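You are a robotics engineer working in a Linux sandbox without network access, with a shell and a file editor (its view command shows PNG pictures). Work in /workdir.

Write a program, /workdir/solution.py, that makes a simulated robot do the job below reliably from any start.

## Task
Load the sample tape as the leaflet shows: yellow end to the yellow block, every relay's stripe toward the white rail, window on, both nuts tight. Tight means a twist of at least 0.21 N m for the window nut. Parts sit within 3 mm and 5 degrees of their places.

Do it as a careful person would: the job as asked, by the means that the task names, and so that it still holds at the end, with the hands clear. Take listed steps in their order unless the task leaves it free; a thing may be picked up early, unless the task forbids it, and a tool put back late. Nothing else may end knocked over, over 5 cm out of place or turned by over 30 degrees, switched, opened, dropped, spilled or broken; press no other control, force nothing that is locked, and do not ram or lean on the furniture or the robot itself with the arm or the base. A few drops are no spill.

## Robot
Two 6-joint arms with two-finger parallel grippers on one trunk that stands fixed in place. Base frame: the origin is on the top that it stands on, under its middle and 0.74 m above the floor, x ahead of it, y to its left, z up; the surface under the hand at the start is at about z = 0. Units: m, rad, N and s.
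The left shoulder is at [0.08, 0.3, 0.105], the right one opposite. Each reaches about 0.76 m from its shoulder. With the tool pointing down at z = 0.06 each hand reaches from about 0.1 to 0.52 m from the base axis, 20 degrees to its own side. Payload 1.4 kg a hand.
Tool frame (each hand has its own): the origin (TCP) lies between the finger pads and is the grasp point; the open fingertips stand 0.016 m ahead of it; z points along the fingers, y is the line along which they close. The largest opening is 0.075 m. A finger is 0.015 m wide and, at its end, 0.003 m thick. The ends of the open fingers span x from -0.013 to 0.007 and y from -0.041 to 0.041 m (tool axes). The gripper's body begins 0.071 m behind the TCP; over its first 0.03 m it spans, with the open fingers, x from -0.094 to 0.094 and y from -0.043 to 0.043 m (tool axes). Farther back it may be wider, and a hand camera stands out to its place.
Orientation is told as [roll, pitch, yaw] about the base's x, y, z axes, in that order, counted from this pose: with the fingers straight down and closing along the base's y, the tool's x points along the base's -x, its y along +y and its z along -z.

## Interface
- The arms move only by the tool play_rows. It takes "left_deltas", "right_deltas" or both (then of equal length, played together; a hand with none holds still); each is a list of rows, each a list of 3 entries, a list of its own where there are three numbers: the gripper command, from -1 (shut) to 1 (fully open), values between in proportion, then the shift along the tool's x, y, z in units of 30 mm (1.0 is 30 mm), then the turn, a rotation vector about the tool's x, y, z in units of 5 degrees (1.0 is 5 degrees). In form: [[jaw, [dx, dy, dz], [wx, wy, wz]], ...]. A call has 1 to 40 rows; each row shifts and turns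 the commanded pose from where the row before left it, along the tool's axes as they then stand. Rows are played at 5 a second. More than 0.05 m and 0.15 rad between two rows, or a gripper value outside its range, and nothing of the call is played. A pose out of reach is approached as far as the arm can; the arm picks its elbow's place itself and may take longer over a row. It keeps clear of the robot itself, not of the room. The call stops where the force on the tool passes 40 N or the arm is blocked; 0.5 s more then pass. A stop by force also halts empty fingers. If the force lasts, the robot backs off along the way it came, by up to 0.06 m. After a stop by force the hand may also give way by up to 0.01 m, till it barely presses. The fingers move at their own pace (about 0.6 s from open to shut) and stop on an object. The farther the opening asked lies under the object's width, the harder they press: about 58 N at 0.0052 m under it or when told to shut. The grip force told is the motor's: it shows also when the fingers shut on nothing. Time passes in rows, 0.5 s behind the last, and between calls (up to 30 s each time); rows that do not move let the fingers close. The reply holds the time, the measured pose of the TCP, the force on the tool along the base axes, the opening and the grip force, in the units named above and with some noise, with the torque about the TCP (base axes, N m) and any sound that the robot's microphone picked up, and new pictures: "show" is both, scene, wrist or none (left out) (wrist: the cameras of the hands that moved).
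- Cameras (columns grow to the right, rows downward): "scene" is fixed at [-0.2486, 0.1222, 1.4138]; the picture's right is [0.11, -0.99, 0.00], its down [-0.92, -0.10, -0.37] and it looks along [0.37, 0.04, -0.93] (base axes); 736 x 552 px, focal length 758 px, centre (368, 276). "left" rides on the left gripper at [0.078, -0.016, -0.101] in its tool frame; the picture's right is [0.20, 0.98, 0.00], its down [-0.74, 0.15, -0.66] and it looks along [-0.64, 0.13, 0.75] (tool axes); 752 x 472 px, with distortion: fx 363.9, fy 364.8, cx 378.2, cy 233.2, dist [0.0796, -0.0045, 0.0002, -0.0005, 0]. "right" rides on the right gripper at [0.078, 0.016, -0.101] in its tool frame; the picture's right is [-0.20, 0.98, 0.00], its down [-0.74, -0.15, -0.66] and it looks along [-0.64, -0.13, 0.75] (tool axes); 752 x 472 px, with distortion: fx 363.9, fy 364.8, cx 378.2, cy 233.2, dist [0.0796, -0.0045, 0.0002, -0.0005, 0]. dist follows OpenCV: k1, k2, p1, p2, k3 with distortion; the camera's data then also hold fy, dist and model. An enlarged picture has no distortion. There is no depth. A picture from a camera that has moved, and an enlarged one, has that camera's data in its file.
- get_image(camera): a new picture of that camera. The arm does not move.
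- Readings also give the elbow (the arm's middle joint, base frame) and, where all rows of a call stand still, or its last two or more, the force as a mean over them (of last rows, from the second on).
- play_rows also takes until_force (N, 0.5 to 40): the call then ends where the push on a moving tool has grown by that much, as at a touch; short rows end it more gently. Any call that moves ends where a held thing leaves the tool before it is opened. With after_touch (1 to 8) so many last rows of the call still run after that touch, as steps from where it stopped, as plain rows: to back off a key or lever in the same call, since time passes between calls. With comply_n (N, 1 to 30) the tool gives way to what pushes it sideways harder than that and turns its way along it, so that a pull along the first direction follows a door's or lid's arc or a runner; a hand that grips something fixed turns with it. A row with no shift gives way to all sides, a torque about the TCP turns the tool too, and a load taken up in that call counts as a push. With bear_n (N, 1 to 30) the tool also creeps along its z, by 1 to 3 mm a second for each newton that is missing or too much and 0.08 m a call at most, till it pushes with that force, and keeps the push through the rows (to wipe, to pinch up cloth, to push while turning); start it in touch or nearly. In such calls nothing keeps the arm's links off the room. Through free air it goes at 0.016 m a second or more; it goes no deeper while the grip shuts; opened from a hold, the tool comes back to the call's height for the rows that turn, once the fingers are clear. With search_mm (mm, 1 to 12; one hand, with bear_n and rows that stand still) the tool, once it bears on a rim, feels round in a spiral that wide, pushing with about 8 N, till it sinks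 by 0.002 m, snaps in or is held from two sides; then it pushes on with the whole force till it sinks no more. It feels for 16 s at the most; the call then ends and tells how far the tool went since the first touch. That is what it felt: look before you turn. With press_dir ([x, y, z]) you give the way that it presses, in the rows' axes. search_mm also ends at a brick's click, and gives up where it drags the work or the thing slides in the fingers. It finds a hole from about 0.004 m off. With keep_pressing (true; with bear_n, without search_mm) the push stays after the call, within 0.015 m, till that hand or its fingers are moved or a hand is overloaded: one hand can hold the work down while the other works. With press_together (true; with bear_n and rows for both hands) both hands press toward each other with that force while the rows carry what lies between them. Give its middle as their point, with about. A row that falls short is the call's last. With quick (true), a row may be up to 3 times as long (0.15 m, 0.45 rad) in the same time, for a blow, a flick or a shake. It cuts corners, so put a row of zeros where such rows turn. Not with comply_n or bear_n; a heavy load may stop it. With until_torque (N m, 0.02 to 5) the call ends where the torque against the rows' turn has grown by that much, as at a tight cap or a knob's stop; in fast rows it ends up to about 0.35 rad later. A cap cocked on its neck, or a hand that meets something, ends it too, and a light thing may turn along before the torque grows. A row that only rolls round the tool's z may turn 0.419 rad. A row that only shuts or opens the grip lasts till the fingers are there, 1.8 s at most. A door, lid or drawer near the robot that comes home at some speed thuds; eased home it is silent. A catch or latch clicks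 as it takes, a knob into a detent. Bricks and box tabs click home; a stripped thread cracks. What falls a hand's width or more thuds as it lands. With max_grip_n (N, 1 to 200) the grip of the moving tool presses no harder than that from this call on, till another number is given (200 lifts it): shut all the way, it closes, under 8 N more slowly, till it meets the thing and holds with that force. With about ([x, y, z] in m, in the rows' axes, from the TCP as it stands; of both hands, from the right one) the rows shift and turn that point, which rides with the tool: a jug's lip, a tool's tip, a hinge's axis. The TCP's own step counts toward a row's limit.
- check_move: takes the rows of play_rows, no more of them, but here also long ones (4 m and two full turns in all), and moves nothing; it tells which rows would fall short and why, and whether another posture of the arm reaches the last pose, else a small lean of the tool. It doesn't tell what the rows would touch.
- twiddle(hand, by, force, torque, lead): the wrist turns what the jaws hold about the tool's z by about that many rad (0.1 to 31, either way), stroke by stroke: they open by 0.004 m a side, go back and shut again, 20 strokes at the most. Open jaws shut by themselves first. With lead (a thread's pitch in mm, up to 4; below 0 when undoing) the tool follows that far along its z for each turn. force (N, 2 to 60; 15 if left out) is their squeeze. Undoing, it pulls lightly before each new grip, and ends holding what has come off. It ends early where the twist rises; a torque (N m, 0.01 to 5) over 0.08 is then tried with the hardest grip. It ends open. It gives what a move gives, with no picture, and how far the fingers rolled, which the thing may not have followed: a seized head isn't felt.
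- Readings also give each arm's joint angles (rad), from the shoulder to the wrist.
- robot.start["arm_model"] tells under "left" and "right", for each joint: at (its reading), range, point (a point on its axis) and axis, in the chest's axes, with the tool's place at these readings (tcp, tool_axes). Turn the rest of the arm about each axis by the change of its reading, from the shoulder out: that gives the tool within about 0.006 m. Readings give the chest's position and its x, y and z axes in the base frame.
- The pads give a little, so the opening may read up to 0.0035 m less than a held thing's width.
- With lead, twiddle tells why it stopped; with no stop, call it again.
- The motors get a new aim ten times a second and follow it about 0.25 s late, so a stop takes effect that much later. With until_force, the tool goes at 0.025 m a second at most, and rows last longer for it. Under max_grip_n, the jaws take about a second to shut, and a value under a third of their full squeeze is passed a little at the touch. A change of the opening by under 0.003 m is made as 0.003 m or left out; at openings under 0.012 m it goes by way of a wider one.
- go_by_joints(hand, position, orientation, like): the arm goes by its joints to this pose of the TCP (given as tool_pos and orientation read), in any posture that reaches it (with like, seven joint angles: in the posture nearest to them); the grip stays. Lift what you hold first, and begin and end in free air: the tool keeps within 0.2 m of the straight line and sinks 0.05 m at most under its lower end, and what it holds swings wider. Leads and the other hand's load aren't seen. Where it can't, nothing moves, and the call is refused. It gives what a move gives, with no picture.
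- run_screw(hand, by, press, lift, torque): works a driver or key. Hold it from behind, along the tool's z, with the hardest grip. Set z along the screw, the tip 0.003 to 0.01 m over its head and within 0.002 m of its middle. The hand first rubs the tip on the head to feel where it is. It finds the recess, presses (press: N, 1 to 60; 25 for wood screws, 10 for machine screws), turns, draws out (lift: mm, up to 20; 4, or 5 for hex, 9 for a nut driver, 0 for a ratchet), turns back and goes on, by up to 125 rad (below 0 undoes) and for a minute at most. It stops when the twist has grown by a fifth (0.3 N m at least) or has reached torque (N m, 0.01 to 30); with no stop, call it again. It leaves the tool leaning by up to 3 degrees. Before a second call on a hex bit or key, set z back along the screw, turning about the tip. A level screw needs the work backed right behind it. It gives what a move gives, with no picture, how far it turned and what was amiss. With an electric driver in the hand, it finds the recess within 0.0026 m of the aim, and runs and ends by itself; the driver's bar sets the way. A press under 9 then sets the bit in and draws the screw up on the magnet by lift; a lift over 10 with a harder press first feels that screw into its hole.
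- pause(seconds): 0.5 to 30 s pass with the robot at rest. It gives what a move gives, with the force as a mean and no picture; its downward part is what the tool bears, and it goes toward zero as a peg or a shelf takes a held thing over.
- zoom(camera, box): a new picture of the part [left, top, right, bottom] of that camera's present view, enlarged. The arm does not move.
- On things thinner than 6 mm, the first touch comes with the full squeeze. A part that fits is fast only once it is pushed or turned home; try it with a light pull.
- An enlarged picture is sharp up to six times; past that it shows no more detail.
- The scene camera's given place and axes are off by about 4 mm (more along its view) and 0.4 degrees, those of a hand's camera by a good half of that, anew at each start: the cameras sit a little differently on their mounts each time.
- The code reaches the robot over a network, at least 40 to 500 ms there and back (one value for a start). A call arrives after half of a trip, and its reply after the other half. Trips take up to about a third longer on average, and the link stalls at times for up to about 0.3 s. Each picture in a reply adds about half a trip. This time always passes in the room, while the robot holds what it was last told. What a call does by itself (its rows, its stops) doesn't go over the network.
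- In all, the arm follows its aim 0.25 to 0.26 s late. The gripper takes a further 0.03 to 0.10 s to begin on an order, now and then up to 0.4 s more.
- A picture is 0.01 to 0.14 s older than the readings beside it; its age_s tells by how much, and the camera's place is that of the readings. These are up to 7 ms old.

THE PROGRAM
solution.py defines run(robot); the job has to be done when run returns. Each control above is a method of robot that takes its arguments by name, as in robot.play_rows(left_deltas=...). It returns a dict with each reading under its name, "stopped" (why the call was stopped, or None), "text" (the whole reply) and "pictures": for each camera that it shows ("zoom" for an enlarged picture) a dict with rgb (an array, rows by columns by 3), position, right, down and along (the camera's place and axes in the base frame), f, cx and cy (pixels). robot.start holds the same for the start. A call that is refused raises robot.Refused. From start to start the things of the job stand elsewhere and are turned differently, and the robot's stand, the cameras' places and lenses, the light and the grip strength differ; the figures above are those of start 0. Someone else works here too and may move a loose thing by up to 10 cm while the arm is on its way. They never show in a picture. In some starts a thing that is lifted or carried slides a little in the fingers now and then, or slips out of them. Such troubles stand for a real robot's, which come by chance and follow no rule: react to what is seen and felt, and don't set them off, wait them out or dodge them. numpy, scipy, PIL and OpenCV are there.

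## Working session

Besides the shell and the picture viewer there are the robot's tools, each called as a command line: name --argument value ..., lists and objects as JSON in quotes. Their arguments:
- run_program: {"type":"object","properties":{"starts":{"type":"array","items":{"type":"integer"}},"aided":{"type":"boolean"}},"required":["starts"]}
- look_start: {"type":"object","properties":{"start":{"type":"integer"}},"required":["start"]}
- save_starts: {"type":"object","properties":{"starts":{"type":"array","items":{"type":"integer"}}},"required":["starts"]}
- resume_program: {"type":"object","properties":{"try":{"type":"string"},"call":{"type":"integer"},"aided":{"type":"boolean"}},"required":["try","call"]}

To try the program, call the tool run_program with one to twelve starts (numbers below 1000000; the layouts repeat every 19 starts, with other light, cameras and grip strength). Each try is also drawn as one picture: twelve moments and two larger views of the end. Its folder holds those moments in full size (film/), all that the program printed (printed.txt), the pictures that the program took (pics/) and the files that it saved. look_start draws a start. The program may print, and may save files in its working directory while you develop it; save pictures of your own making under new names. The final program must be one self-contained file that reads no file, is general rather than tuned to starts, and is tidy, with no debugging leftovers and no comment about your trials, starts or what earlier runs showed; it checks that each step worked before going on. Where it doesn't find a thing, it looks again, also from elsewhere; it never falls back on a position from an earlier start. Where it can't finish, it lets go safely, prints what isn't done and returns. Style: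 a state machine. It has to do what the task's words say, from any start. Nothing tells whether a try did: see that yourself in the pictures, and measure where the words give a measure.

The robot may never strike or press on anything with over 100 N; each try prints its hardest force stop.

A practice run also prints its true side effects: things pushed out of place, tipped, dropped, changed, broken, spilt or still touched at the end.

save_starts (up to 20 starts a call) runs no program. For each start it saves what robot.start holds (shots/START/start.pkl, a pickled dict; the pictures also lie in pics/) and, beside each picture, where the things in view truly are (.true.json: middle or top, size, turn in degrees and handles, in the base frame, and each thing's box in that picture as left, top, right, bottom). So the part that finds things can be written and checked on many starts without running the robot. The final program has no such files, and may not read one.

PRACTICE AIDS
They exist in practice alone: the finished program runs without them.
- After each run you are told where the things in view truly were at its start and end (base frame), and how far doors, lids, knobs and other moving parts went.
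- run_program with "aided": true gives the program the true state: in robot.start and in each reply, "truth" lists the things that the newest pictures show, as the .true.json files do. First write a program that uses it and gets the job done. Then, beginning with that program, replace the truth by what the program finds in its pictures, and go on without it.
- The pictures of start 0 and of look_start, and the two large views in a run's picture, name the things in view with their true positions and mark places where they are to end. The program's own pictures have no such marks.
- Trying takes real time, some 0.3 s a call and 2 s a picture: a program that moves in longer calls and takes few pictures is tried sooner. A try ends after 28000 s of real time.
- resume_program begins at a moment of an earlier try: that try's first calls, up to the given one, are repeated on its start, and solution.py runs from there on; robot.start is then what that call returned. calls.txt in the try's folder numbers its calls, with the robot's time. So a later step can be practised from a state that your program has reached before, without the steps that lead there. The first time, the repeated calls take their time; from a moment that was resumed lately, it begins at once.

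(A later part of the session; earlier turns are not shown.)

```bash
cd /workdir && sed -n 520,1000p solution.py
```

```text
    return s.finish()


def relay_shape(spacing=1):
    """The origin in its middle, the stripe toward +y."""
    s, x, y, z = Shape(spacing), 7.5, 6.5, 3.4
    s.box((-x, -12, -8.2), (x, 12, 9), 0.8, foot=1)
    s.edge((-7, y, 9), (7, y, 9), EZ, weight=2)
    s.edge((-7, 12, z), (7, 12, z), EY, weight=2)
    for side in (-1, 1):
        s.edge((side * x, y, z), (side * x, y, 8.2), side * EX, weight=2)
        s.edge((side * x, y, z), (side * x, 11.2, z), side * EX, weight=2)
        s.paint((side * x, -12, -8), (side * x, 12, z), side * EX, WARM, spacing=3.5)
        s.paint((side * x, -12, z), (side * x, y, 9), side * EX, WARM, spacing=3)
        s.paint((side * x, y, z), (side * x, 12, 9), side * EX, PALE, spacing=2.7)
    s.paint((-x, -12, 9), (x, y, 9), EZ, WARM, spacing=3)
    s.paint((-x, -12, -8), (x, -12, 9), -EY, WARM, spacing=3.3)
    s.paint((-x, 12, -8), (x, 12, z), EY, WARM, spacing=3.3)
    s.paint((-x, y, 9), (x, 12, 9), EZ, PALE, spacing=2.7)
    s.paint((-x, 12, z), (x, 12, 9), EY, PALE, spacing=2.7)
    for pin in (-8.8, -2.9, 2.9, 8.8):
        s.outline([(-7.5, pin - 0.5, -9), (7.5, pin - 0.5, -9), (7.5, pin + 0.5, -9), (-7.5, pin + 0.5, -9)], -EZ, 0.7)
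    s.paint((-x, -9, -8.5), (x, 9, -8.5), -EZ, DARK, spacing=5.5)
    return s.finish()


def blot_shape():
    """How a relay looks from afar, whichever way it lies."""
    s = Shape(4)
    s.ring(0, 0, 5, 11, (0, 1), (0, 1), 0.05)
    s.paint((-6, -6, 5), (6, 6, 5), EZ, WARM, spacing=3)
    for x, y, _ in 23 * around(np.arange(12) * np.pi / 6):
        s.paint((x - 1, y - 1, 5), (x + 1, y + 1, 5), EZ, WARM, 0)
    return s.finish()


def nut_shape(spacing=0.8):
    """The origin in the middle of its axis, the hub toward -z."""
    s = Shape(spacing)
    s.lathe(0, 0, [(8.3, -9), (9, -8.3), (9, -2.91), (14.55, -2.9), (14.55, 9)], (0.6, 0.6, 0, 1, 1))
    s.ring(0, 0, 9, 4.24, (0, 1), (0, 1), 3)
    s.ring(0, 0, -9, 4.24, (0, -1), (0, -1), 3)
    s.paint((-10, -10, 9), (10, 10, 9), EZ, BLUE, 0, 5)
    return s.finish()


def leaflet_shape(spacing=6):
    """The origin in the middle of its foot; it leans back toward +y."""
    s = Shape(spacing)
    face = unit([0, -265, 134])
    s.outline([(-210, 0, 1), (210, 0, 1), (210, 134, 265), (-210, 134, 265)], face)
    s.paint((-210, 4, 1), (210, 16, 1), EZ, PALE)
    s.paint((-210, -16, 1), (210, -4, 1), EZ, PALE, 0)
    for side in (-1, 1):
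        s.paint((side * 216, 0, 1), (side * 246, 12, 1), EZ, PALE, 0, 6)
    s.solids.append((np.array([EX, -EX, EY, EZ, face]), MM * np.array([210, 210, 193, 265, 0])))
    return s.finish()


def body_shape():
    """The trunk and the feet of the arms."""
    s = Shape(50)
    s.lathe(0, 0, [(53, 0), (53, 55)], (1, 1))
    s.lathe(0, 0, [(28, 0), (28, 900)], (1, 1))
    for side in (-1, 1):
        s.lathe(60, 300 * side, [(68, 0), (68, 380)], (1, 1))
        s.box((-20, 185 * side, 0), (104, 415 * side, 58))
    return s.finish()


PITCHES = wrap(np.arange(24) * 15 * DEG)     # of a grip, about the line along which the fingers close
TIP = MM * np.array([0.8, 0, 16])            # of the fingers, in the tool's axes
FACES = spin(np.array([EX, EX, EY, EY, EX, EX]), DEG * np.array([0, 180, 90, -90, 90, -90]))   # ways to lie flat


class Kind:
    """A kind of thing: its shape, the height in it (mm) of the outlines that tell it from afar, and the fit score from
    which a sighting of it is believed. The hands give it a berth where its place is known only roughly."""

    def __init__(self, name, shape, top=0, belief=0.5, roughness=0.5, sign=None, berth=0.0):
        self.name, self.shape, self.top, self.belief, self.roughness = name, shape, top * MM, belief, roughness
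        self.sign, self.berth, self.twins = sign or shape, berth, FACES[:1]
        self.hull = shape.points[::max(1, len(shape.points) // 60)]
        self.size = length(shape.high - shape.low)
        self.small = self.size < 0.06

    def held(self, yaws, widths, tip, depth=0, faces=1, twins=1):
        """Gives it grips, by yaw and pitch: their widths, the height of the fingertips in it when it is upright, and
        how far they pass its middle (all in mm). It can lie on so many faces, and looks the same in so many turns."""
        upright = np.cos(PITCHES) > 0.8
        heights = MM * np.where(upright, tip + 5.5 * np.abs(np.sin(PITCHES)) + depth * np.cos(PITCHES), 0)
        turned = spin(EZ, DEG * np.array(yaws))[:, None] @ frame(TOOL_DOWN) @ spin(EY, PITCHES)
        self.grips = shift(heights[:, None] * EZ) @ turned @ shift(MM * depth * EZ - TIP)
        self.awkward = np.where(upright | self.small, 0.0, np.inf)
        self.widths = MM * np.resize(widths, len(yaws))
        self.faces, self.twins = FACES[:faces], spin(EZ, np.arange(twins) * 2 * np.pi / twins)
        # Steps of yaw and pitch to the grips that stand for a grip when it is set down: a small thing rights itself.
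        pitches = (0, 1, -1) if self.small else (0,)
        self.leeway = np.array([(y, p) for y in range(0, len(yaws), len(yaws) // twins) for p in pitches])
        return self

    def foot(self, pose):
        """The height of its lowest point in a pose."""
        return (pose[..., 2, :3] @ self.shape.points.T).min(-1) + pose[..., 2, 3]


BODY = Kind("robot", body_shape())
LEAFLET = Kind("leaflet", leaflet_shape(), 1, 0.3, berth=0.008)
JIG = Kind("jig", jig_shape(), 36.5, 0.4)
FILLED_JIG = Kind("jig", jig_shape().add(strip_shape(3), PLATE_TOP * EZ), 36.5, 0.4)
CLOSED_JIG = Kind("jig", jig_shape().add(strip_shape(6), PLATE_TOP * EZ).add(window_shape(), BLOCK_TOP * EZ), 36.5, 0.4)
STRIP = Kind("strip", strip_shape(), 21).held((0, 180), 44, 13)
RELAY = Kind("relay", relay_shape(), 5, 0.56, sign=blot_shape()).held((0, 90, 180, 270), (24, 15), 1, faces=6)
WINDOW = Kind("window", window_shape(), 5).held(range(0, 360, 30), 22, 11, twins=2)
NUT = Kind("nut", nut_shape(), 9, 0.6, 1.1).held(range(0, 360, 30), 30, -1, depth=5, faces=3, twins=12)


# ---------------------------------------------------------------- the hand

# Sections of a finger in the tool's axes, in mm: z, x of the sloping edge, thickness. The other edge faces the camera.
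FINGER = np.array([(14.5, -4.8, 2.4), (8.5, -10.3, 3.6), (0.5, -17.4, 5.0), (-7.5, -22.8, 6.3), (-15.5, -28.7, 8.4),
                   (-25.5, -37, 12.8), (-37.5, -49, 17.8), (-47.5, -62, 22.0), (-58, -84, 25), (-68, -94, 25)])
FINGER_FRONT, FULL_OPENING = 6.3, 0.075
PAD = np.array([0.0, 0.0, 0.0105])


def finger_corners(opening):
    """Corners of the sections of both fingers: finger, section, corner, xyz."""
    return MM * np.array([[[(x, side * (opening / MM / 2 + y), z) for x in (back, FINGER_FRONT) for y in (0, thick)]
                           for z, back, thick in FINGER] for side in (-1, 1)])


def finger_shape(opening):
    """The outlines of the fingers that the hand's own camera sees."""
    s = Shape(1.5)
    for side, corners in zip((-1, 1), finger_corners(opening) / MM):
        for k in range(7):
            s.edge(corners[k, 3], corners[k + 1, 3], EX, side * EY)
        for k in range(4):
            s.edge(corners[k, 0], corners[k + 1, 0], -side * EY, unit(0.7 * EZ - EX))
        s.edge(corners[0, 0] + EX, corners[0, 2] - EX, -side * EY, EZ, 2)
        s.edge(corners[0, 2] - EZ / 2, corners[0, 3] - EZ / 2, EX, EZ, 6)
    return s.finish()


def hide_fingers(picture, opening):
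    """Marks what the fingers and the hand's body cover in a picture of the hand's own camera."""
    corners = finger_corners(opening)
    pieces = [finger[k:k + 2] for finger in corners for k in range(len(FINGER) - 1)]
    pieces.append(MM * np.array([(x, y, z) for x in (-94, 12) for y in (-66, 66) for z in (-66, -90)]))
    for piece in pieces:
        pixels = picture.project(carry(picture.tool, piece.reshape(-1, 3)))
        hull = cv2.convexHull(np.clip(pixels, -9000, 9000).astype(np.int32))
        cv2.fillConvexPoly(picture.hidden, hull, 1)
        cv2.polylines(picture.hidden, [hull], True, 1, int(3 + picture.f / 90))


def hand_points(opening):
    """Points on the fingers, the hand, its camera and the wrist, and the room that each should keep."""
    corners = finger_corners(opening)
    corners[:, 0, :, 2] += 1.5 * MM
    fingers = np.concatenate([corners[:, :3].reshape(-1, 3), corners[:, 3:, 1::2].reshape(-1, 3),
                              corners[:, 1:6, 1::2].mean(2).reshape(-1, 3)])
    body = [(x, y, -85) for x in (-90, -40, 10) for y in (-45, 45)]
    body += [(x, y, z) for x in (65, 92) for y in (-28, 28) for z in (-90, -115)]
    body += [(-44 + x, y, z) for x, y in ((-60, 0), (40, 0), (0, -45), (0, 45)) for z in (-140, -200)]
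    points = np.vstack([fingers, MM * np.array(body)])
    return points, np.clip(-0.12 * points[:, 2], 0, 0.012)


# ---------------------------------------------------------------- recognising a part at close range

def tilts(angles, ways):
    """Rotations that lean the vertical by each of the angles in so many ways."""
    axes = around(np.arange(ways) * 2 * np.pi / ways)
    return np.concatenate([np.eye(4)[None]] + [spin(axes, np.full(ways, angle * DEG)) for angle in angles])


YAWS = spin(EZ, np.arange(24) * 15 * DEG)
RELAY_TURNS = (tilts((17, 34), 8)[:, None, None] @ YAWS[:, None] @ FACES).reshape(-1, 4, 4)


def votes(colours):
    """How much these colours speak for a relay's orange, for its white and for its black."""
    return colours[..., :3] @ np.float32([[2, -1, -1], [0, 1.6, 0], [0, 0, 0.6]]) - np.float32([1, 0.6, 0.3])


def relay_guesses(picture, place, others):
    """Poses of a relay near a place, first flat ones and then any, for which the colours of the picture speak most."""
    shape, cell, half, reach = RELAY.shape, 0.002, 9, 11
    sight = unit(picture.eye - place)
    right = unit(np.cross(sight, picture.pose[:3, 1]))
    axes = np.array([right, np.cross(sight, right)])
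    cells = cell * np.moveaxis(np.mgrid[-half - reach:half + reach + 1, -half - reach:half + reach + 1], 0, -1)
    pixels = picture.project(place + cells @ axes)
    field = votes(sample(picture.colours, pixels)) * picture.shows(pixels)[..., None]
    for other in others:
        known = carry(other.pose, other.shape.spots[(other.shape.colour == WARM) & (other.shape.present > 0)])
        known = picture.project(known[picture.sees(known, others)])
        taken = (length(pixels[..., None, :] - known) < 4 * picture.scale(place)).any(-1)
        field[taken] = np.minimum(field[taken], 0)
    turns, size = RELAY_TURNS[:, :3, :3], 2 * half + 1
    u, v = np.round(axes @ turns @ shape.spots.T / cell).astype(int).transpose(1, 0, 2) + half
    slots = np.ravel_multi_index((np.arange(len(turns))[:, None], shape.colour, u, v), (len(turns), 3, size, size))
    areas = shape.area * np.maximum(sight @ turns @ shape.spot_normals.T, 0)
    templates = np.bincount(slots.ravel(), areas.ravel(), len(turns) * 3 * size * size).astype(np.float32)
    patches = sliding_window_view(field, (size, size), (0, 1)).reshape((2 * reach + 1) ** 2, -1)
    scores = templates.reshape(len(turns), -1) @ patches.T
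    places = picture.at_height(pixels[half:-half, half:-half].reshape(-1, 2), place[2])
    guesses, merit = [], scores.max(1)
    for count in [len(YAWS) * len(FACES)] * 5 + [len(turns)] * 6:
        k = np.argmax(merit[:count])
        guesses.append(frame(turns[k], places[np.argmax(scores[k])]))
        merit[(turns * turns[k]).sum((1, 2)) > 1 + 2 * np.cos(22 * DEG)] = -np.inf
    return guesses


def nut_guesses(picture, place):
    """Poses of a nut near a place that suit the picture's edges: upright, overturned, leaning and on its rim."""
    scale, guesses = picture.scale(place), []
    for turns, count in ((FACES[:1], 1), (FACES[1:2], 1), (tilts((17, 34, 48), 12), 4), (tilts((90,), 24), 3)):
        poses = shift(place) @ turns
        found = [Edges(picture, NUT.shape, pose).slide(22 * scale, max(2, int(round(scale)))) for pose in poses]
        guesses += [picture.swung(poses[k], found[k][0]) for k in np.argsort([-score for _, score in found])[:count]]
    return guesses


def slid(picture, kind, pose, reach, others=()):
    """The pose moved across the picture, by up to reach mm, to where the outlines lie best."""
    scale = picture.scale(pose[:3, 3])
    step, _ = Edges(picture, kind.shape, pose, others).slide(reach * scale, max(2, int(round(scale))))
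    return picture.swung(pose, step)


def refine(picture, kind, guess, reach, others=(), lit=True, **options):
    """Fits a part from a guess that is within reach mm. Out of the hand's shadow, wrong colours lower a relay's score,
    and a small part gets a bonus for the colours or the edges that it explains."""
    scale = picture.scale(guess[:3, 3])
    last = max(2, kind.roughness * scale)
    reaches = np.round(np.geomspace(max(reach * scale, last + 1), last, 4 + int(reach))).astype(int)
    fit = Fit([picture], kind.shape, guess, reaches, others=others, **options)
    fit.score *= ramp(fit.count, 10, 40)
    if kind.small:
        taken = any(length(fit.pose[:3, 3] - other.place) < 0.012 for other in others if other.kind is kind)
        fit.score *= ramp(kind.foot(fit.pose) / max(picture.eye[2], 0.2), -0.11, -0.055) * (not taken)
    if kind is RELAY and lit:
        areas, colours = kind.shape.colouring(picture, fit.pose, others)
        support = areas @ (votes(colours) * [1, 1, 3])[np.arange(len(areas)), kind.shape.colour]
        fit.score = fit.score * ramp(support / (areas.sum() + 10), -0.1, 0.65) * ramp(support, 0, 260)
        fit.bonus = support / 1000 * (not taken)
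    if kind is NUT and lit:
        teetering = ramp(kind.foot(fit.pose), 0.02, 0.04) * np.sin(lean(fit.pose)) ** 2
        fit.score *= ramp(fit.count, 50, 150) * (1 - teetering / 2)
        fit.bonus = fit.count * (fit.score - 0.5) / 350
    return fit


def best_of(fits):
    return max(fits, key=lambda fit: fit.score + fit.bonus)


def best_fit(picture, kind, guesses, reach, others=(), **options):
    """The best fit from several guesses. Twin edges can hold a fit back, so it is also tried nearer and farther."""
    best = best_of(refine(picture, kind, guess, reach, others, **options) for guess in guesses)
    nudges = [shift(share * (best.pose[:3, 3] - picture.eye)) @ best.pose for share in (-0.025, 0.025) if kind.small]
    return best_of([best] + [refine(picture, kind, guess, 1, others, **options) for guess in nudges])


def yellow_ends(picture, pose, others):
    """How yellow a strip is at the end that should be so, and at the other."""
    areas, colours = STRIP.shape.colouring(picture, pose, others)
    ends = (areas * (STRIP.shape.present == end) for end in (1, 0))
    return [weights @ colours[:, WARM] / (weights.sum() + 8) for weights in ends]


def levelled(pose):
    """The pose turned to lie flat on its lowest face."""
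    up = FACES[np.argmax(FACES[:, 2, :3] @ pose[2, :3]), 2, :3]
    axis = np.cross(up, pose[2, :3])
    return pose @ spin(unit(axis), np.arcsin(min(length(axis), 1)))


def recognise(picture, thing, others=(), anew=True):
    """Fits a thing that may be a little off. Taken anew, a small one may also be turned any way."""
    kind = thing.kind
    if not kind.small:
        guesses = [slid(picture, kind, thing.pose @ spin(EZ, a * DEG), 11, others) for a in (0, -3, 3)]
        fit = best_fit(picture, kind, guesses + [thing.pose], 6, others)
        # One pocket looks like the next, so the fit that explains the most edges is taken, not the neatest.
        guesses = fit.pose @ shift(np.outer((0, -POCKET_PITCH, POCKET_PITCH), EX))
        fits = [refine(picture, kind, guess, 3, others) for guess in guesses]
        fit = max(fits, key=lambda fit: fit.count * (fit.score - 0.4))
        if kind is STRIP and yellow_ends(picture, fit.pose, others)[1] > 0.4:
            fit = refine(picture, kind, fit.pose @ spin(EZ, np.pi), 2, others)
        return fit
    guesses = []
    if anew:
        guesses = relay_guesses(picture, thing.place, others) if kind is RELAY else nut_guesses(picture, thing.place)
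    guesses += [slid(picture, kind, thing.pose, reach, others) for reach in (2, 11, 22)]
    fit = best_fit(picture, kind, guesses, 3, others)
    flat = best_fit(picture, kind, [levelled(fit.pose)], 2, others, slack=[0.02] * 3 + [0.6 * DEG] * 3)
    if flat.score + flat.bonus > fit.score + fit.bonus - 0.04:
        fit = flat
    if kind is NUT:
        axis = fit.pose[:3, 2]
        level = EX if abs(axis[2]) > 0.99 else np.cross(EZ, axis)
        fit.pose = fit.pose @ spin(EZ, angle_about(axis, fit.pose[:3, 0], level))
    return fit


# ---------------------------------------------------------------- the arms

class Trouble(Exception):
    """A step did not go as it should."""


class Thing:
    """One thing of a kind, and where it is believed to be."""

    def __init__(self, kind, pose):
        self.kind, self.pose, self.score = kind, pose, 0.0
        self.spoiled = []        # the grips that failed on it
        self.distance = None     # from the camera of the hand that holds it, once a touch has told that

    @property
    def shape(self):
        return self.kind.shape

    @property
    def place(self):
        return self.pose[:3, 3]

    def hides(self, points, eye):
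        back = inverse(self.pose)
        return self.shape.covers(carry(back, points), carry(back, eye))


class Room:
    """What is known to stand on the table, and the places where a close look found nothing."""

    def __init__(self):
        self.things, self.blanks = [Thing(BODY, np.eye(4))], []

    def gap(self, points, without=(), floor=True):
        """How far each point is from the table and the things on it, up to 5 cm."""
        gap = np.minimum(points[..., 2] + (0 if floor else 1), 0.05)
        for thing in self.things:
            if thing not in without:
                local = carry(inverse(thing.pose), points)
                near = ((local > thing.shape.low - 0.05) & (local < thing.shape.high + 0.05)).all(-1)
                gap[near] = np.minimum(gap[near], thing.shape.gap(local[near]) - thing.kind.berth)
        return gap


# An arm's errors: offsets of its six joints, their give under load, the shift of its foot, and a twist of its tool.
GIVE = DEG * np.array([0, 0.1, 0.08, 0.33, 0.2, 0.2])
ERROR_SPREAD = np.r_[DEG * np.array([1, 1.2, 1.2, 2, 2, 3, 0.001, 0.1, 0.1, 0.3, 0.5, 0.5]),
                     [2 * MM] * 3, [MM] * 3, [0.2 * DEG] * 3]
LINK_MASS = (0, 1.0, 0.9, 0.4, 0.35, 0.7)
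MOST_LEAD = np.array([9 * MM, 9 * MM, 9 * MM, 1.5 * DEG])
LEAST_BEND = 20 * DEG              # of the elbow
BACK_OFF, LIFT = shift(-0.035 * EZ), shift(0.035 * EZ)
PARKED = DEG * np.array([-45, -16, 91, 80, 60, 60])
SWEEPS = DEG * np.array([[(swing, -16, 91, 80, 60, 109) for swing in np.linspace(-81, 48, 6)],
                         [(swing, -3, 83, 82, 108, -102) for swing in np.linspace(62, -60, 6)]])


class Arm:
    """One arm. `read` is the tool's pose as the motors tell it, `pose` where the tool is reckoned to be in truth."""

    def __init__(self, robot, side, room):
        self.robot, self.side, self.room = robot, side, room
        self.kin = Kinematics(robot.start["arm_model"][side], np.array(robot.start["chest position"]))
        self.errors = np.zeros(len(ERROR_SPREAD))
        self.take(robot.start)
        lens = robot.start["pictures"][side]
        self.view = np.array(lens["rgb"].shape[1::-1], float)
        self.centre, self.f = np.array([lens["cx"], lens["cy"]]), lens["f"]
        self.mount = inverse(self.read) @ camera_pose(lens)
        self.aim, self.jaw = self.read, FULL_OPENING   # what the motors were last told
        self.adrift = True                             # after a stop that is not known exactly
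        self.held, self.in_hand = None, None

    def take(self, reply):
        """Takes this arm's readings from a reply."""
        side = self.side
        turn = Rotation.from_euler("xyz", reply[side + "_orientation"]).as_matrix()
        self.read = frame(turn @ TOOL_DOWN, reply[side + "_tool_pos"])
        self.q, self.opening = self.kin.joints(self.read), reply[side + "_opening"]
        self.push, self.twist = reply[side + "_contact_force"][2], reply[side + "_wrist_torque"][2]

    def bend(self, q, errors):
        """By how much the joints truly stand off their readings."""
        kin = self.kin
        links = kin.links(q)
        centres = [*((kin.points[k] + kin.points[k + 1]) / 2 for k in range(3)), (kin.points[3] + kin.wrist0) / 2,
                   kin.wrist0, kin.wrist0 + 0.07 * kin.tool0[:3, 2]]
        mass, moment, load = 0, 0, np.zeros(q.shape)
        for k in range(5, 0, -1):
            mass, moment = mass + LINK_MASS[k], moment + LINK_MASS[k] * carry(links[k], centres[k])
            torque = np.cross(moment - mass * carry(links[k], kin.points[k]), -9.81 * EZ)
            load[..., k] = dot(rotate(links[k], kin.axes[k]), torque)
        return errors[:6] + (GIVE + errors[6:12]) * load

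    def true_pose(self, q, errors=None):
        errors = self.errors if errors is None else errors
        return shift(errors[12:15]) @ self.kin.tool(q + self.bend(q, errors)) @ untwist(errors[15:])

    def joints(self, pose):
        """The readings at which the tool truly has this pose."""
        q = self.kin.joints(shift(-self.errors[12:15]) @ pose @ inverse(untwist(self.errors[15:])))
        return q - self.bend(q - self.errors[:6], self.errors)

    @property
    def pose(self):
        return self.true_pose(self.q)

    def strain(self, pose):
        """0 for a pose in easy reach, growing toward the ends of the joints' ranges, and infinite beyond."""
        q = self.joints(pose)
        margin = np.minimum(self.kin.margin(q), (q[..., 2] - LEAST_BEND) / 2 + 4 * DEG)
        wrist = carry(pose, carry(inverse(self.kin.tool0), self.kin.wrist0))
        aloof = length((wrist - self.kin.base * [1, -1, 0])[..., :2]) > 0.22
        fine = (margin > 4 * DEG) & (np.abs(q[..., 0]) < 125 * DEG) & aloof
        return np.where(fine, np.exp(-margin / (7 * DEG)), np.inf)

    def play(self, aims, **options):
        """Commands the tool through poses in the motors' terms, one row each. False if a rise of torque ends that."""
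        jaw = float(np.clip(2 * self.jaw / FULL_OPENING - 1, -1, 1))
        for first in range(0, len(aims), 40):
            rows = []
            for aim in aims[first:first + 40]:
                step, self.aim = twist(inverse(self.aim) @ aim), aim
                rows.append([jaw, (step[:3] / 0.03).tolist(), (step[3:] / (5 * DEG)).tolist()])
            try:
                reply = self.robot.play_rows(**{self.side + "_deltas": rows}, **options)
            except self.robot.Refused as refusal:
                reply = {"stopped": str(refusal)}
            else:
                self.take(reply)
            if reply["stopped"] or "short by" in reply["text"]:
                self.aim, self.adrift = self.read, True
                if "until_torque" in options and "torque" in str(reply["stopped"]):
                    return False
                raise Trouble("%s arm: %s" % (self.side, reply["stopped"] or "out of reach"))
        return True

    def steps(self, q0, q1, stride=0.04, angle=0.13):
        """Joint angles from q0 to q1, near enough to each other for rows."""
        T = self.kin.tool(np.linspace(q0, q1, 9))
        moves = inverse(T[:-1]) @ T[1:]
        turns = Rotation.from_matrix(moves[:, :3, :3]).magnitude()
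        count = 8 * max(length(moves[:, :3, 3]).max() / stride, turns.max() / angle)
        return np.linspace(q0, q1, int(count) + 2)[1:]

    def outline(self):
        """Points of the hand and of what it holds, in the tool's axes, and the room that each should keep."""
        points, room = hand_points(max(self.jaw, self.opening))
        if self.held:
            extra = carry(self.in_hand, self.held.kind.hull)
            points, room = np.vstack([points, extra]), np.r_[room, np.zeros(len(extra))]
        return points, room

    def spare(self, poses, *without):
        """How much room the hand and what it holds have to spare in each of these poses."""
        points, keep = self.outline()
        return (self.room.gap(carry(poses[:, None], points), [self.held, *without]) - keep).min(1)

    def travel(self, goal):
        """Goes to a pose, or to joint angles, by the shortest of several routes that keeps clear of things."""
        if self.adrift:
            with suppress(self.robot.Refused):
                place, angles = self.aim[:3, 3], Rotation.from_matrix(self.aim[:3, :3] @ TOOL_DOWN).as_euler("xyz")
                self.take(self.robot.go_by_joints(hand=self.side, position=place.tolist(), orientation=angles.tolist()))
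                self.adrift = False
        start, end = self.kin.joints(self.aim), goal if goal.ndim == 1 else self.joints(goal)
        points, _ = self.outline()

        def raised(q, height):
            T = self.true_pose(q)
            q = self.joints(shift(max(height - T[2, 3], 0) * EZ) @ T)
```

```bash
cd /workdir && sed -n 1000,1470p solution.py
```

```text
            q = self.joints(shift(max(height - T[2, 3], 0) * EZ) @ T)
            q = np.clip(q, self.kin.low + 5 * DEG, self.kin.high - 5 * DEG)
            q[2] = max(q[2], LEAST_BEND)
            return q

        def tucked(q):
            return np.r_[np.clip(q[0], -90 * DEG, 50 * DEG), DEG * np.array([-5, 95, 80, 90]), q[5]]

        def cost(path):
            T = self.true_pose(path)
            where = carry(T[:, None], points)
            gap = np.minimum(self.room.gap(where, [self.held]), where[..., 2] - 0.03)
            from_ends = (gap[k].min() + 0.3 * length(where - where[k]).max(1) for k in (0, -1))
            wanted = np.minimum(0.03, np.minimum(*from_ends))
            return len(path) + 4000 * np.maximum(wanted - gap.min(1), 0).max()

        routes = [[]] + [[raised(start, h), raised(end, h)] for h in (0.11, 0.15)]
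        routes.append([raised(start, 0.13), tucked(start), tucked(end), raised(end, 0.13)])
        routes = [list(zip([start] + via, via + [end])) for via in routes]
        route = min(routes, key=lambda legs: cost(np.vstack([start] + [self.steps(a, b, 0.02, 0.1) for a, b in legs])))
        self.play(self.kin.tool(np.vstack([self.steps(a, b) for a, b in route] + [end])))

    def glide(self, goal, stride=0.012, lead=np.zeros(4), **options):
        """Goes straight to a pose nearby. The command may lead it by a shift and a yaw."""
        start, end = self.aim, self.kin.tool(self.joints(goal))
        end = shift(lead[:3]) @ spin(EZ, lead[3], end[:3, 3]) @ end
        distance, angle = apart(start, end)
        count = int(max(distance / stride, angle / 0.08)) + 1
        self.play([between(start, end, (k + 1) / count) for k in range(count)], **options)

    def follow(self, goal):
        """Goes to a pose nearby, on the assumption that the soft joints will trail their command as they do now."""
        self.glide(goal, 0.005, np.clip(offset(self.read, self.aim), -MOST_LEAD, MOST_LEAD))

    def miss(self, goal):
        """The shift and the yaw from the tool to a pose."""
        return offset(self.pose, goal)

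    def sink(self, goal, most, size=None):
        """Lowers the tool to a pose in short steps that also mend its place; False if it bears on something with the
        most force allowed. Joints that keep their direction keep their lag, so it never goes up. Given the size of
        what it holds, it takes its time to have the ends of that within a millimetre."""
        for _ in range(10):
            miss = self.miss(goal)
            height, aside = -miss[2], size and length(miss[:2]) + abs(miss[3]) * size / 2 > MM
            if self.push > most or height < (-MM if aside else MM):
                break
            stride = 0.5 * MM if aside and height < 2 * MM else min(max(2 * MM, height / 2), height)
            self.follow(shift((height - stride) * EZ) @ goal)
        return self.push <= most

    def work_in(self, goal, most, radii):
        """Lowers the tool to a pose, and rubs in circles if what it holds catches on a rim; False if it stays there."""
        for radius in radii:
            if self.sink(goal, most):
                return True
            self.play([*(shift(radius * around(np.arange(13) * np.pi / 6)) @ self.aim), self.aim])
        return self.sink(goal, most)

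    def rise(self):
        """Lifts the tool, or draws it back where it cannot go straight up."""
        ways = np.array([LIFT @ self.pose, self.pose @ BACK_OFF])
        self.glide(ways[np.argmax(np.isfinite(self.strain(ways)))])

    def fingers(self, opening, **options):
        self.jaw = opening
        self.play([self.aim], **options)

    def look(self, point=None, span=None):
        """A picture from the hand's camera: its whole view, or a span of so many metres about a point."""
        corner, size = np.zeros(2), self.view
        if point is not None:
            local = carry(inverse(self.pose @ self.mount), point)
            scale = self.f / max(local[2], 0.05)
            size = self.view * np.clip(span * scale / self.view[1], 1 / 6, 1)
            corner = np.clip(self.centre + scale * local[:2] - size / 2, 0, self.view - size)
        reply = self.robot.zoom(camera=self.side, box=[int(v) for v in (*corner, *(corner + size))])
        picture = Picture(reply["pictures"]["zoom"])
        picture.arm, picture.q, picture.opening = self, self.q, self.opening
        self.register(picture)
        return picture

    def register(self, picture):
        """Gives a picture of this arm its camera's true place and marks what the hand hides in it."""
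        picture.tool = self.true_pose(picture.q)
        picture.pose = picture.tool @ self.mount
        picture.hidden[:] = 0
        hide_fingers(picture, picture.opening)

    def find_mount(self, pictures):
        """Finds how the camera sits on the hand from the fingers in its pictures."""
        for picture in pictures:
            picture.pose = self.mount
            picture.hidden[:] = 0
        shape, slack = finger_shape(pictures[0].opening), [4 * MM] * 3 + [0.25 * DEG] * 3
        guesses = shift(4 * MM * np.mgrid[-1:2, -1:2, -1:2].reshape(3, -1).T)
        fit = best_of(Fit(pictures, shape, guess, (16, 12, 8, 6, 4, 3, 2), slack) for guess in guesses)
        if fit.score > 0.4:
            self.mount = inverse(fit.pose) @ self.mount
        for picture in pictures:
            self.register(picture)

    def viewpoints(self, point, distances):
        """Joint angles at which the camera has a point in clear view, the camera's places, and how cramped they are."""
        yaws, ways, leans = np.arange(0, 360, 20) * DEG, np.arange(0, 360, 45) * DEG, np.array([0, 14, 28, 42]) * DEG
        yaw, way, tilt, distance, aside = map(np.ravel, np.meshgrid(yaws, ways, leans, distances, (0, -0.45, 0.45)))
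        R = (spin(around(way), tilt) @ spin(EZ, yaw))[:, :3, :3] @ TOOL_DOWN
        T = frame(R, point - rotate(R, carry(self.mount, distance[:, None] * unit(np.outer(aside, EX) + [0, -0.3, 1]))))
        fine = ((tilt > 0) | (way == 0)) & (self.strain(T) < 0.5)
        T, aside = T[fine], aside[fine]
        eyes, spare = carry(T, self.mount[:3, 3]), self.spare(T)
        lowest = carry(T[:, None], self.outline()[0])[..., 2].min(1)
        sight = point + np.linspace(0.4, 1, 7)[:, None] * (eyes - point)[:, None]
        clear = (spare > 0.008) & (lowest > 0.045) & (self.room.gap(sight, [self.held]).min(1) > 0.01)
        cramped = 2 * np.abs(aside) + 3 * ramp(spare, 0.018, 0.008) + 3 * ramp(lowest, 0.07, 0.045)
        return self.joints(T[clear]), eyes[clear], cramped[clear]


def calibrate(arms, sightings, jig):
    """Finds the arms' errors and the jig's pose from sightings of it."""
    count = len(ERROR_SPREAD)
    play = np.diag(np.square([MM] * 3 + [0.2 * DEG] * 3))
    whiten = np.array([np.linalg.inv(np.linalg.cholesky(np.linalg.inv(fit.information) + play)) for fit in sightings])
    owner = np.array([arms.index(fit.picture.arm) for fit in sightings])
    q, seen = np.array([fit.picture.q for fit in sightings]), np.array([fit.seen for fit in sightings])

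    def jig_pose(x):
        return shift([x[-3], x[-2], 0]) @ spin(EZ, x[-1])

    def errors(x, k):
        return ERROR_SPREAD * x[k * count:(k + 1) * count]

    def misfit(x):
        off = np.zeros((len(q), 4, 4))
        for k, arm in enumerate(arms):
            mine = owner == k
            if mine.any():
                off[mine] = inverse(jig_pose(x)) @ arm.true_pose(q[mine], errors(x, k)) @ arm.mount @ seen[mine]
        off = np.hstack([off[:, :3, 3], Rotation.from_matrix(off[:, :3, :3]).as_rotvec()])
        off = np.einsum("nij,nj->ni", whiten, off)
        return np.r_[(off / (1 + dot(off, off)[:, None] / 40) ** 0.25).ravel(), x[:-3]]

    x = np.r_[np.concatenate([arm.errors / ERROR_SPREAD for arm in arms]), jig.place[:2], heading(jig.pose)]
    x = least_squares(misfit, x, x_scale="jac").x
    for k, arm in enumerate(arms):
        arm.errors = errors(x, k)
    jig.pose = jig_pose(x)


# ---------------------------------------------------------------- choosing a grip, and where to change it

FINGER_ROOM = 0.016
PATIENCE = 120                     # states that one step of the leaflet may take
HOP, TIPPED = 1.5, 0.4             # the costs of putting a thing down, and of doing so a little aslant


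def efforts(arm, thing, poses):
    """The cost of holding a thing in each of the poses with each of its grips; infinite where the hand cannot."""
    kind = thing.kind
    T = poses[:, None, None] @ kind.grips
    tilt = np.pi - lean(T)
    roll = T[..., 2, 1]
    cost = np.where((tilt < 52 * DEG) & (np.abs(roll) < 0.6), kind.awkward + 0.8 * tilt ** 2 + roll ** 2, np.inf)
    some = np.nonzero(np.isfinite(cost))
    cost[some] += arm.strain(T[some]) + np.maximum(arm.strain(T[some] @ BACK_OFF), arm.strain(LIFT @ T[some]))
    some = np.nonzero(np.isfinite(cost))
    points, keep = map(np.array, zip(*(hand_points(width + FINGER_ROOM) for width in kind.widths)))
    spare = (arm.room.gap(carry(T[some][:, None], points[some[1]]), [thing]) - keep[some[1]]).min(1, initial=1)
    cost[some] += np.where(spare > 0, 0.3 * np.exp(-spare / 0.004), np.inf)
    return cost


def resting_poses(arms, thing):
    """Poses in which a thing can be put down between the arms, clear of everything else."""
    kind, room = thing.kind, arms[0].room
    spots = np.mgrid[0.13:0.41:0.02, -0.3:0.35:0.02, 0.05:0.06:1].reshape(3, -1).T
    free = room.gap(spots * [1, 1, 0.2], [thing], floor=False)
    rank = np.max([length(spots - arm.kin.base) for arm in arms], 0) + 5 * (0.05 - free)
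    chosen = []
    for k in np.argsort(rank):
        if len(chosen) < (8 if kind.small else 20) and all(length(spots[k] - spot) > 0.07 for spot in chosen):
            chosen.append(spots[k])
    poses = (shift(chosen)[:, None, None] @ spin(EZ, np.arange(12) * 30 * DEG)[:, None] @ kind.faces).reshape(-1, 4, 4)
    poses[:, 2, 3] -= kind.foot(poses)
    return poses[room.gap(carry(poses[:, None], kind.hull), [thing], floor=False).min(1) > 0.015]


class Plan:
    """The arm and the grip for a thing's next move, and its goal: the seat, or a rest from which it is taken anew."""

    def __init__(self, arms, thing, seat):
        kind = thing.kind
        lying = shift(max(-kind.foot(thing.pose), 0) * EZ) @ thing.pose
        taking = np.array([efforts(arm, thing, lying[None])[0] for arm in arms])
        for grip in thing.spoiled:
            taking[grip] += 1.0
        seating = np.array([efforts(arm, thing, seat.poses(seat.release)) for arm in arms]) + seat.awkward
        direct = onward = seating.min(1)
        if (taking + direct).min() > taking.min() + HOP:
            rests = resting_poses(arms, thing)
            holding = np.array([efforts(arm, thing, rests) for arm in arms])
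            ways = (np.roll(holding, (-dy, -dp), (2, 3)) + TIPPED * abs(dp) for dy, dp in kind.leeway)
            putting = HOP + reduce(np.minimum, ways)
            for _ in range(5 if len(rests) else 0):
                via = putting + (holding + onward[:, None]).min((0, 2, 3))[:, None, None]
                onward = np.minimum(direct, via.min(1))
        self.choice = a, y, p = np.unravel_index(np.argmin(taking + onward), taking.shape)
        self.cost = (taking + onward)[a, y, p]
        self.arm, self.grip, self.width = arms[a], kind.grips[y, p], kind.widths[y]
        self.twin, self.rest = np.argmin(seating[a, :, y, p]), None
        if onward[a, y, p] < direct[a, y, p]:
            k = np.argmin(via[a, :, y, p])
            others = tuple(((kind.leeway + (y, p)) % kind.grips.shape[:2]).T)
            other = np.argmin(holding[a, k][others] + TIPPED * np.abs(kind.leeway[:, 1]))
            self.rest = rests[k] @ kind.grips[others][other] @ inverse(self.grip)


class Seat:
    """A part's place in the jig or in the part of another seat. The part meets that from `entry` above its place, and
    is let go `release` above it. A large part becomes one with the jig, which is then of the kind `whole`."""

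    def __init__(self, name, kind, base, place, entry, release, whole=None, awkward=0.0):
        self.name, self.kind, self.base, self.place = name, kind, base, np.array(place)
        self.entry, self.release, self.whole, self.awkward = entry, release, whole, awkward
        self.rubs = MM * np.array([3.5] if kind is RELAY else [4, 6, 8])   # wide circles would drag the strip along
        self.thing, self.tight, self.done = None, False, False
        self.patience, self.mishaps = PATIENCE, 0

    @property
    def pose(self):
        return self.thing.pose if self.thing else self.poses()[0]

    def poses(self, height=0.0):
        return self.base.pose @ shift(self.place + height * EZ) @ self.kind.twins

    def misfit(self, pose):
        """How far the middle of a part in this pose is beside its place, and how high over that its foot is at most."""
        off = inverse(self.poses()[0]) @ pose
        foot = self.kind.hull * [1, 1, 0] + self.kind.shape.low[2] * EZ
        return length(off[:2, 3]), (carry(off, foot) - foot)[:, 2].max()

    def holds(self, pose):
        """Whether a part in this pose has dropped home. One picture tells a small part's height only roughly."""
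        aside, height = self.misfit(pose)
        if not self.kind.small:
            return aside < 0.0028 and height < 0.004
        return aside < 0.0035 and height < (0.0125 if self.kind is NUT else 0.007)


def leaflet_steps(jig):
    """The seats in the order of the leaflet."""
    strip = Seat("the strip", STRIP, jig, (0, 0, PLATE_TOP), 0.02, 0.0, FILLED_JIG)
    relays = [Seat("relay %d" % (k + 1), RELAY, strip, ((k - 3.5) * POCKET_PITCH, 0, 0.0105), 0.0195, 0.0118)
              for k in range(8)]
    window = Seat("the window", WINDOW, jig, (0, 0, BLOCK_TOP), STUD_TOP - BLOCK_TOP, 0.0, CLOSED_JIG)
    plumb = np.where(PITCHES == 0, 0, np.inf)
    nuts = [Seat("the nut at the %s block" % end, NUT, jig, (x, 0, BLOCK_TOP + 0.014), 0.016, 0.0095, awkward=plumb)
            for end, x in (("yellow", -STUD_X), ("black", STUD_X))]
    return [strip, *relays, window, *nuts]


# ---------------------------------------------------------------- finding things on the table

CELL = 0.003
GRID = np.mgrid[0:1, -0.96:0.96:CELL, -0.06:0.81:CELL][::-1, 0].transpose(1, 2, 0)
AHEAD = np.array([0.3, 0, 0])      # the middle of the hands' common workspace
BOARD = 0.004                      # half the height of the boards that things may lie on


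def window(mask, border=0):
    """The rows and the columns that hold the cells of a mask."""
    return tuple(slice(max(index.min(initial=10 ** 6) - border, 0), index.max(initial=0) + border + 1)
                 for index in np.nonzero(mask))


def top_view(pictures, grid, others):
    """Eight layers of edges and four of colours: what the pictures show at the grid's points, as if seen from above."""
    total, weights = np.zeros((12,) + grid.shape[:2], np.float32), np.full(grid.shape[:2], 0.03, np.float32)
    for picture in pictures:
        pixels, sight = picture.project(grid), picture.eye - grid
        weight = np.minimum(0.5 * sight[..., 2] / dot(sight, sight), 1).astype(np.float32) ** 4
        seen = picture.shows(pixels) & (weight > 0.001)
        seen[seen] = picture.sees(grid[seen], others)
        if seen.any():
            rows, columns = part = window(seen, 3)
            weight = (weight * cv2.erode(seen.astype(np.float32), None, iterations=2))[part]
            edges = directions(sample(picture.tone, pixels[part]), 1)
            total[:8, rows, columns] += weight * (edges - edges.mean(0))
            total[8:, rows, columns] += weight * sample(picture.colours, pixels[part]).transpose(2, 0, 1)
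            weights[part] += weight
    return total / weights


def hunt(pictures, kind, lift, others, count, wanted):
    """Scores and poses, the best first, in which a thing that lies flat so high over the table matches the pictures.
    Only the wanted cells of the grid count."""
    shape, middle = kind.sign, lift - kind.shape.low[2] * kind.small
    rim = np.flatnonzero((np.abs(shape.points[:, 2] - kind.top) < 2 * MM) & (np.abs(shape.tangents[:, 2]) < 0.1))
    rim = rim[::len(rim) // 100 + 1]
    _, field, members = np.unique(2 * shape.colour + shape.present, return_inverse=True, return_counts=True)
    marks = np.vstack([shape.points[rim], shape.spots])
    spot_weights = 0.3 * (shape.present - 0.5) / members[field]
    weights = np.r_[np.minimum(shape.weight[rim], 1) / len(rim), spot_weights].astype(np.float32)
    border = int(length(marks[:, :2]).max() / CELL) + 2
    grid, wanted = GRID[window(wanted, border)], wanted[window(wanted, border)]
    layers = top_view(pictures, grid + (middle + kind.top) * EZ, others)
    layers = np.pad(layers, ((0, 0), (border, border), (border, border)))
    part = rows, columns = window(wanted)
    best, yaws = np.zeros(wanted.shape, np.float32), np.zeros(wanted.shape)
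    for yaw in np.arange(0, 1 if kind.small else 360 / len(kind.twins), 3) * DEG:
        turn, score = spin(EZ, yaw), np.zeros_like(best[part])
        kinds = np.r_[direction_index(np.cross(EZ, rotate(turn, shape.tangents[rim]))), 8 + shape.colour]
        for layer, (u, v, _), weight in zip(kinds, np.round(rotate(turn, marks) / CELL).astype(int) + border, weights):
            cv2.scaleAdd(layers[layer, v:, u:][rows, columns], float(weight), score, score)
        yaws[part][score > best[part]] = yaw
        best[part] = np.maximum(best[part], score * wanted[part])
    found = []
    while len(found) < count and best.max() > 0:
        cell = np.unravel_index(np.argmax(best), best.shape)
        found.append((best[cell], shift(grid[cell] + middle * EZ) @ spin(EZ, yaws[cell])))
        best[length(grid - grid[cell]) < (0.02 if kind.small else 0.05)] = 0
    return found


def within(place, radius):
    """The cells of the grid that are near a place."""
    return length((GRID - place)[..., :2]) < radius


def sighting(picture, kind, guess, others):
    """The fit of the jig from a rough guess, if the picture shows enough of it and bears it out."""
    if len(Edges(picture, kind.shape, guess, others).index) > 350:
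        guesses = [slid(picture, kind, guess @ spin(EZ, a * DEG), 50, others) for a in (-6, -3, 0, 3, 6)]
        fit = best_fit(picture, kind, guesses, 10, others)
        if fit.score > kind.belief + 0.05 and fit.count > 300:
            fit.picture, fit.seen = picture, inverse(picture.pose) @ fit.pose
            return fit
    return None


def spot(picture, jig, others):
    """The sighting of the jig where it is believed to be, or else anywhere near there."""
    fit = sighting(picture, jig.kind, jig.pose, others)
    for _, guess in [] if fit else hunt([picture], jig.kind, 0, others, 2, within(jig.place, 0.2)):
        fit = fit or sighting(picture, jig.kind, guess, others)
    return fit


def agree(A, B):
    """Whether two sightings by arms that are not gauged can be of the same thing."""
    distance, angle = apart(A, B)
    return distance < 0.12 and angle < 25 * DEG


def find_leaflet(pictures, others):
    """The leaflet in a list, which is empty if the pictures do not show it."""
    slack = (0.02, 0.02, MM, 0.2 * DEG, 0.2 * DEG, 0.1)
    fits = [Fit(pictures, LEAFLET.shape, pose, (20, 14, 10, 7, 5), slack, others=others)
            for _, pose in hunt(pictures, LEAFLET, 0, others, 3, within(AHEAD, 0.5))]
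    fits.sort(key=lambda fit: fit.score)
    return [Thing(LEAFLET, fit.pose) for fit in fits[-1:] if fit.score > LEAFLET.belief]


def find_parts(pictures, kind, room, middle, radius, fallen):
    """Things of a kind that may lie within a radius of a place, besides those that are known, the likeliest first.
    One that may have fallen is also looked for on top of the jig."""
    near, free = within(middle, radius), room.gap(GRID + 0.012 * EZ, floor=False) > 0.004
    count, found = 24 if kind is NUT else 14 if kind.small else 4, []
    guesses = hunt(pictures, kind, BOARD, room.things, count, near & free)
    covered = near & (JIG.shape.gap(carry(inverse(room.things[1].pose), GRID + 0.012 * EZ)) < 0.004)
    if fallen and covered.any():
        on_top = hunt(pictures, kind, BLOCK_TOP, room.things, count // 2, covered)
        guesses += [(score - 0.1, pose) for score, pose in on_top]
    known = np.array([thing.place for thing in room.things if thing.kind is kind]).reshape(-1, 3)

    def proof(picture, thing):
        """How well a picture bears a thing out, unless it shows another on that line of sight."""
        halo = carry(thing.pose, 1.5 * kind.hull + 0.01 * unit(kind.hull))
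        fit = recognise(picture, thing, picture.hiding(halo, room.things))
        aside = length(np.cross(np.vstack([thing.place, known]) - picture.eye, unit(fit.pose[:3, 3] - picture.eye)))
        return fit.score * (aside[0] < 0.012 + kind.size / 6 and aside[1:].min(initial=1) > 0.011)

    for score, pose in guesses:
        thing = Thing(kind, pose)
        hull = carry(shift(4 * MM * EZ) @ pose, kind.hull[kind.hull[:, 2] > kind.top - 2 * MM])
        views = sorted(pictures, key=lambda p: length(p.eye - thing.place) - 2 * p.sees(hull, room.things).mean())
        thing.rank = 2 * score + np.sort([proof(picture, thing) for picture in views[:3]])[-2:].mean()
        thing.rank -= 4 * max(length(thing.place - middle) - 0.8 * radius, 0)
        thing.rank -= 0.4 * sum(length(thing.place - blank) < 0.025 for blank in room.blanks)
        found.append(thing)
    found.sort(key=lambda thing: -thing.rank)
    return found


# ---------------------------------------------------------------- the job

WORK_RADIUS = 0.68                 # about the jig, where parts are looked for
TOUCH = 3.0                        # N
SNUG, TIGHT, ENOUGH = 0.2, 0.45, 0.3   # N m as read at the wrist, whose friction adds up to 0.09 to the nut's twist


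class State(Enum):
    SURVEY = auto()
    GAUGE = auto()
    TAKE_STOCK = auto()
    SEARCH = auto()
    SEEK_JIG = auto()
    CHOOSE = auto()
    INSPECT = auto()
    APPROACH = auto()
    GRASP = auto()
    SET_DOWN = auto()
    BRING = auto()
    INSERT = auto()
    CHECK = auto()
    TIGHTEN = auto()
    RECOVER = auto()
    PUT_ASIDE = auto()
    DONE = auto()


class Job:
    """The state machine. Each state has a method that does its work, checks it and returns the next state."""

    def __init__(self, robot):
        self.robot, self.room = robot, Room()
        self.arms = [Arm(robot, side, self.room) for side in ("left", "right")]
        self.jig = Thing(JIG, np.eye(4))
        self.seats = leaflet_steps(self.jig)
        self.seat, self.arm, self.thing, self.plan = self.seats[0], self.arms[1], None, None
        self.surveys, self.pictures, self.sightings, self.eyes = 0, [], [], []
        self.missed, self.leads = [], []   # where a thing was searched for, and the poses that are yet to be inspected

    def run(self, state):
        work = {
            State.SURVEY: self.survey, State.GAUGE: self.gauge, State.TAKE_STOCK: self.take_stock,
            State.SEARCH: self.search, State.SEEK_JIG: self.seek_jig,
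            State.CHOOSE: self.choose, State.INSPECT: self.inspect, State.APPROACH: self.approach,
            State.GRASP: self.grasp, State.SET_DOWN: self.set_down,
            State.BRING: self.bring, State.INSERT: self.insert, State.CHECK: self.check, State.TIGHTEN: self.tighten,
            State.RECOVER: self.recover, State.PUT_ASIDE: self.put_aside,
        }
        while state is not State.DONE and self.seat.patience:
            self.seat.patience -= 1
            try:
                state = work[state]()
            except (Trouble, self.robot.Refused, ValueError) as trouble:   # a fit without a solution is a ValueError
                print("Trying again after this:", trouble)
                state = State.RECOVER
        self.retire()

    # ---- helpers

    @property
    def due(self):
        return next((seat for seat in self.seats if not seat.done), None)

    def use(self, arm):
        """One arm works at a time while the other is parked."""
        if arm is not self.arm:
            self.arm.travel(PARKED)
            self.arm = arm

    def loose(self, kind):
        seated = [seat.thing for seat in self.seats]
        return [thing for thing in self.room.things if thing.kind is kind and thing not in seated]

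    def beside(self, thing):
        """The things near a thing that may hide parts of it."""
        return [other for other in self.room.things[1:] if other is not thing
                and length(other.place - thing.place) < (other.kind.size + thing.kind.size) / 2 + 0.04]
```

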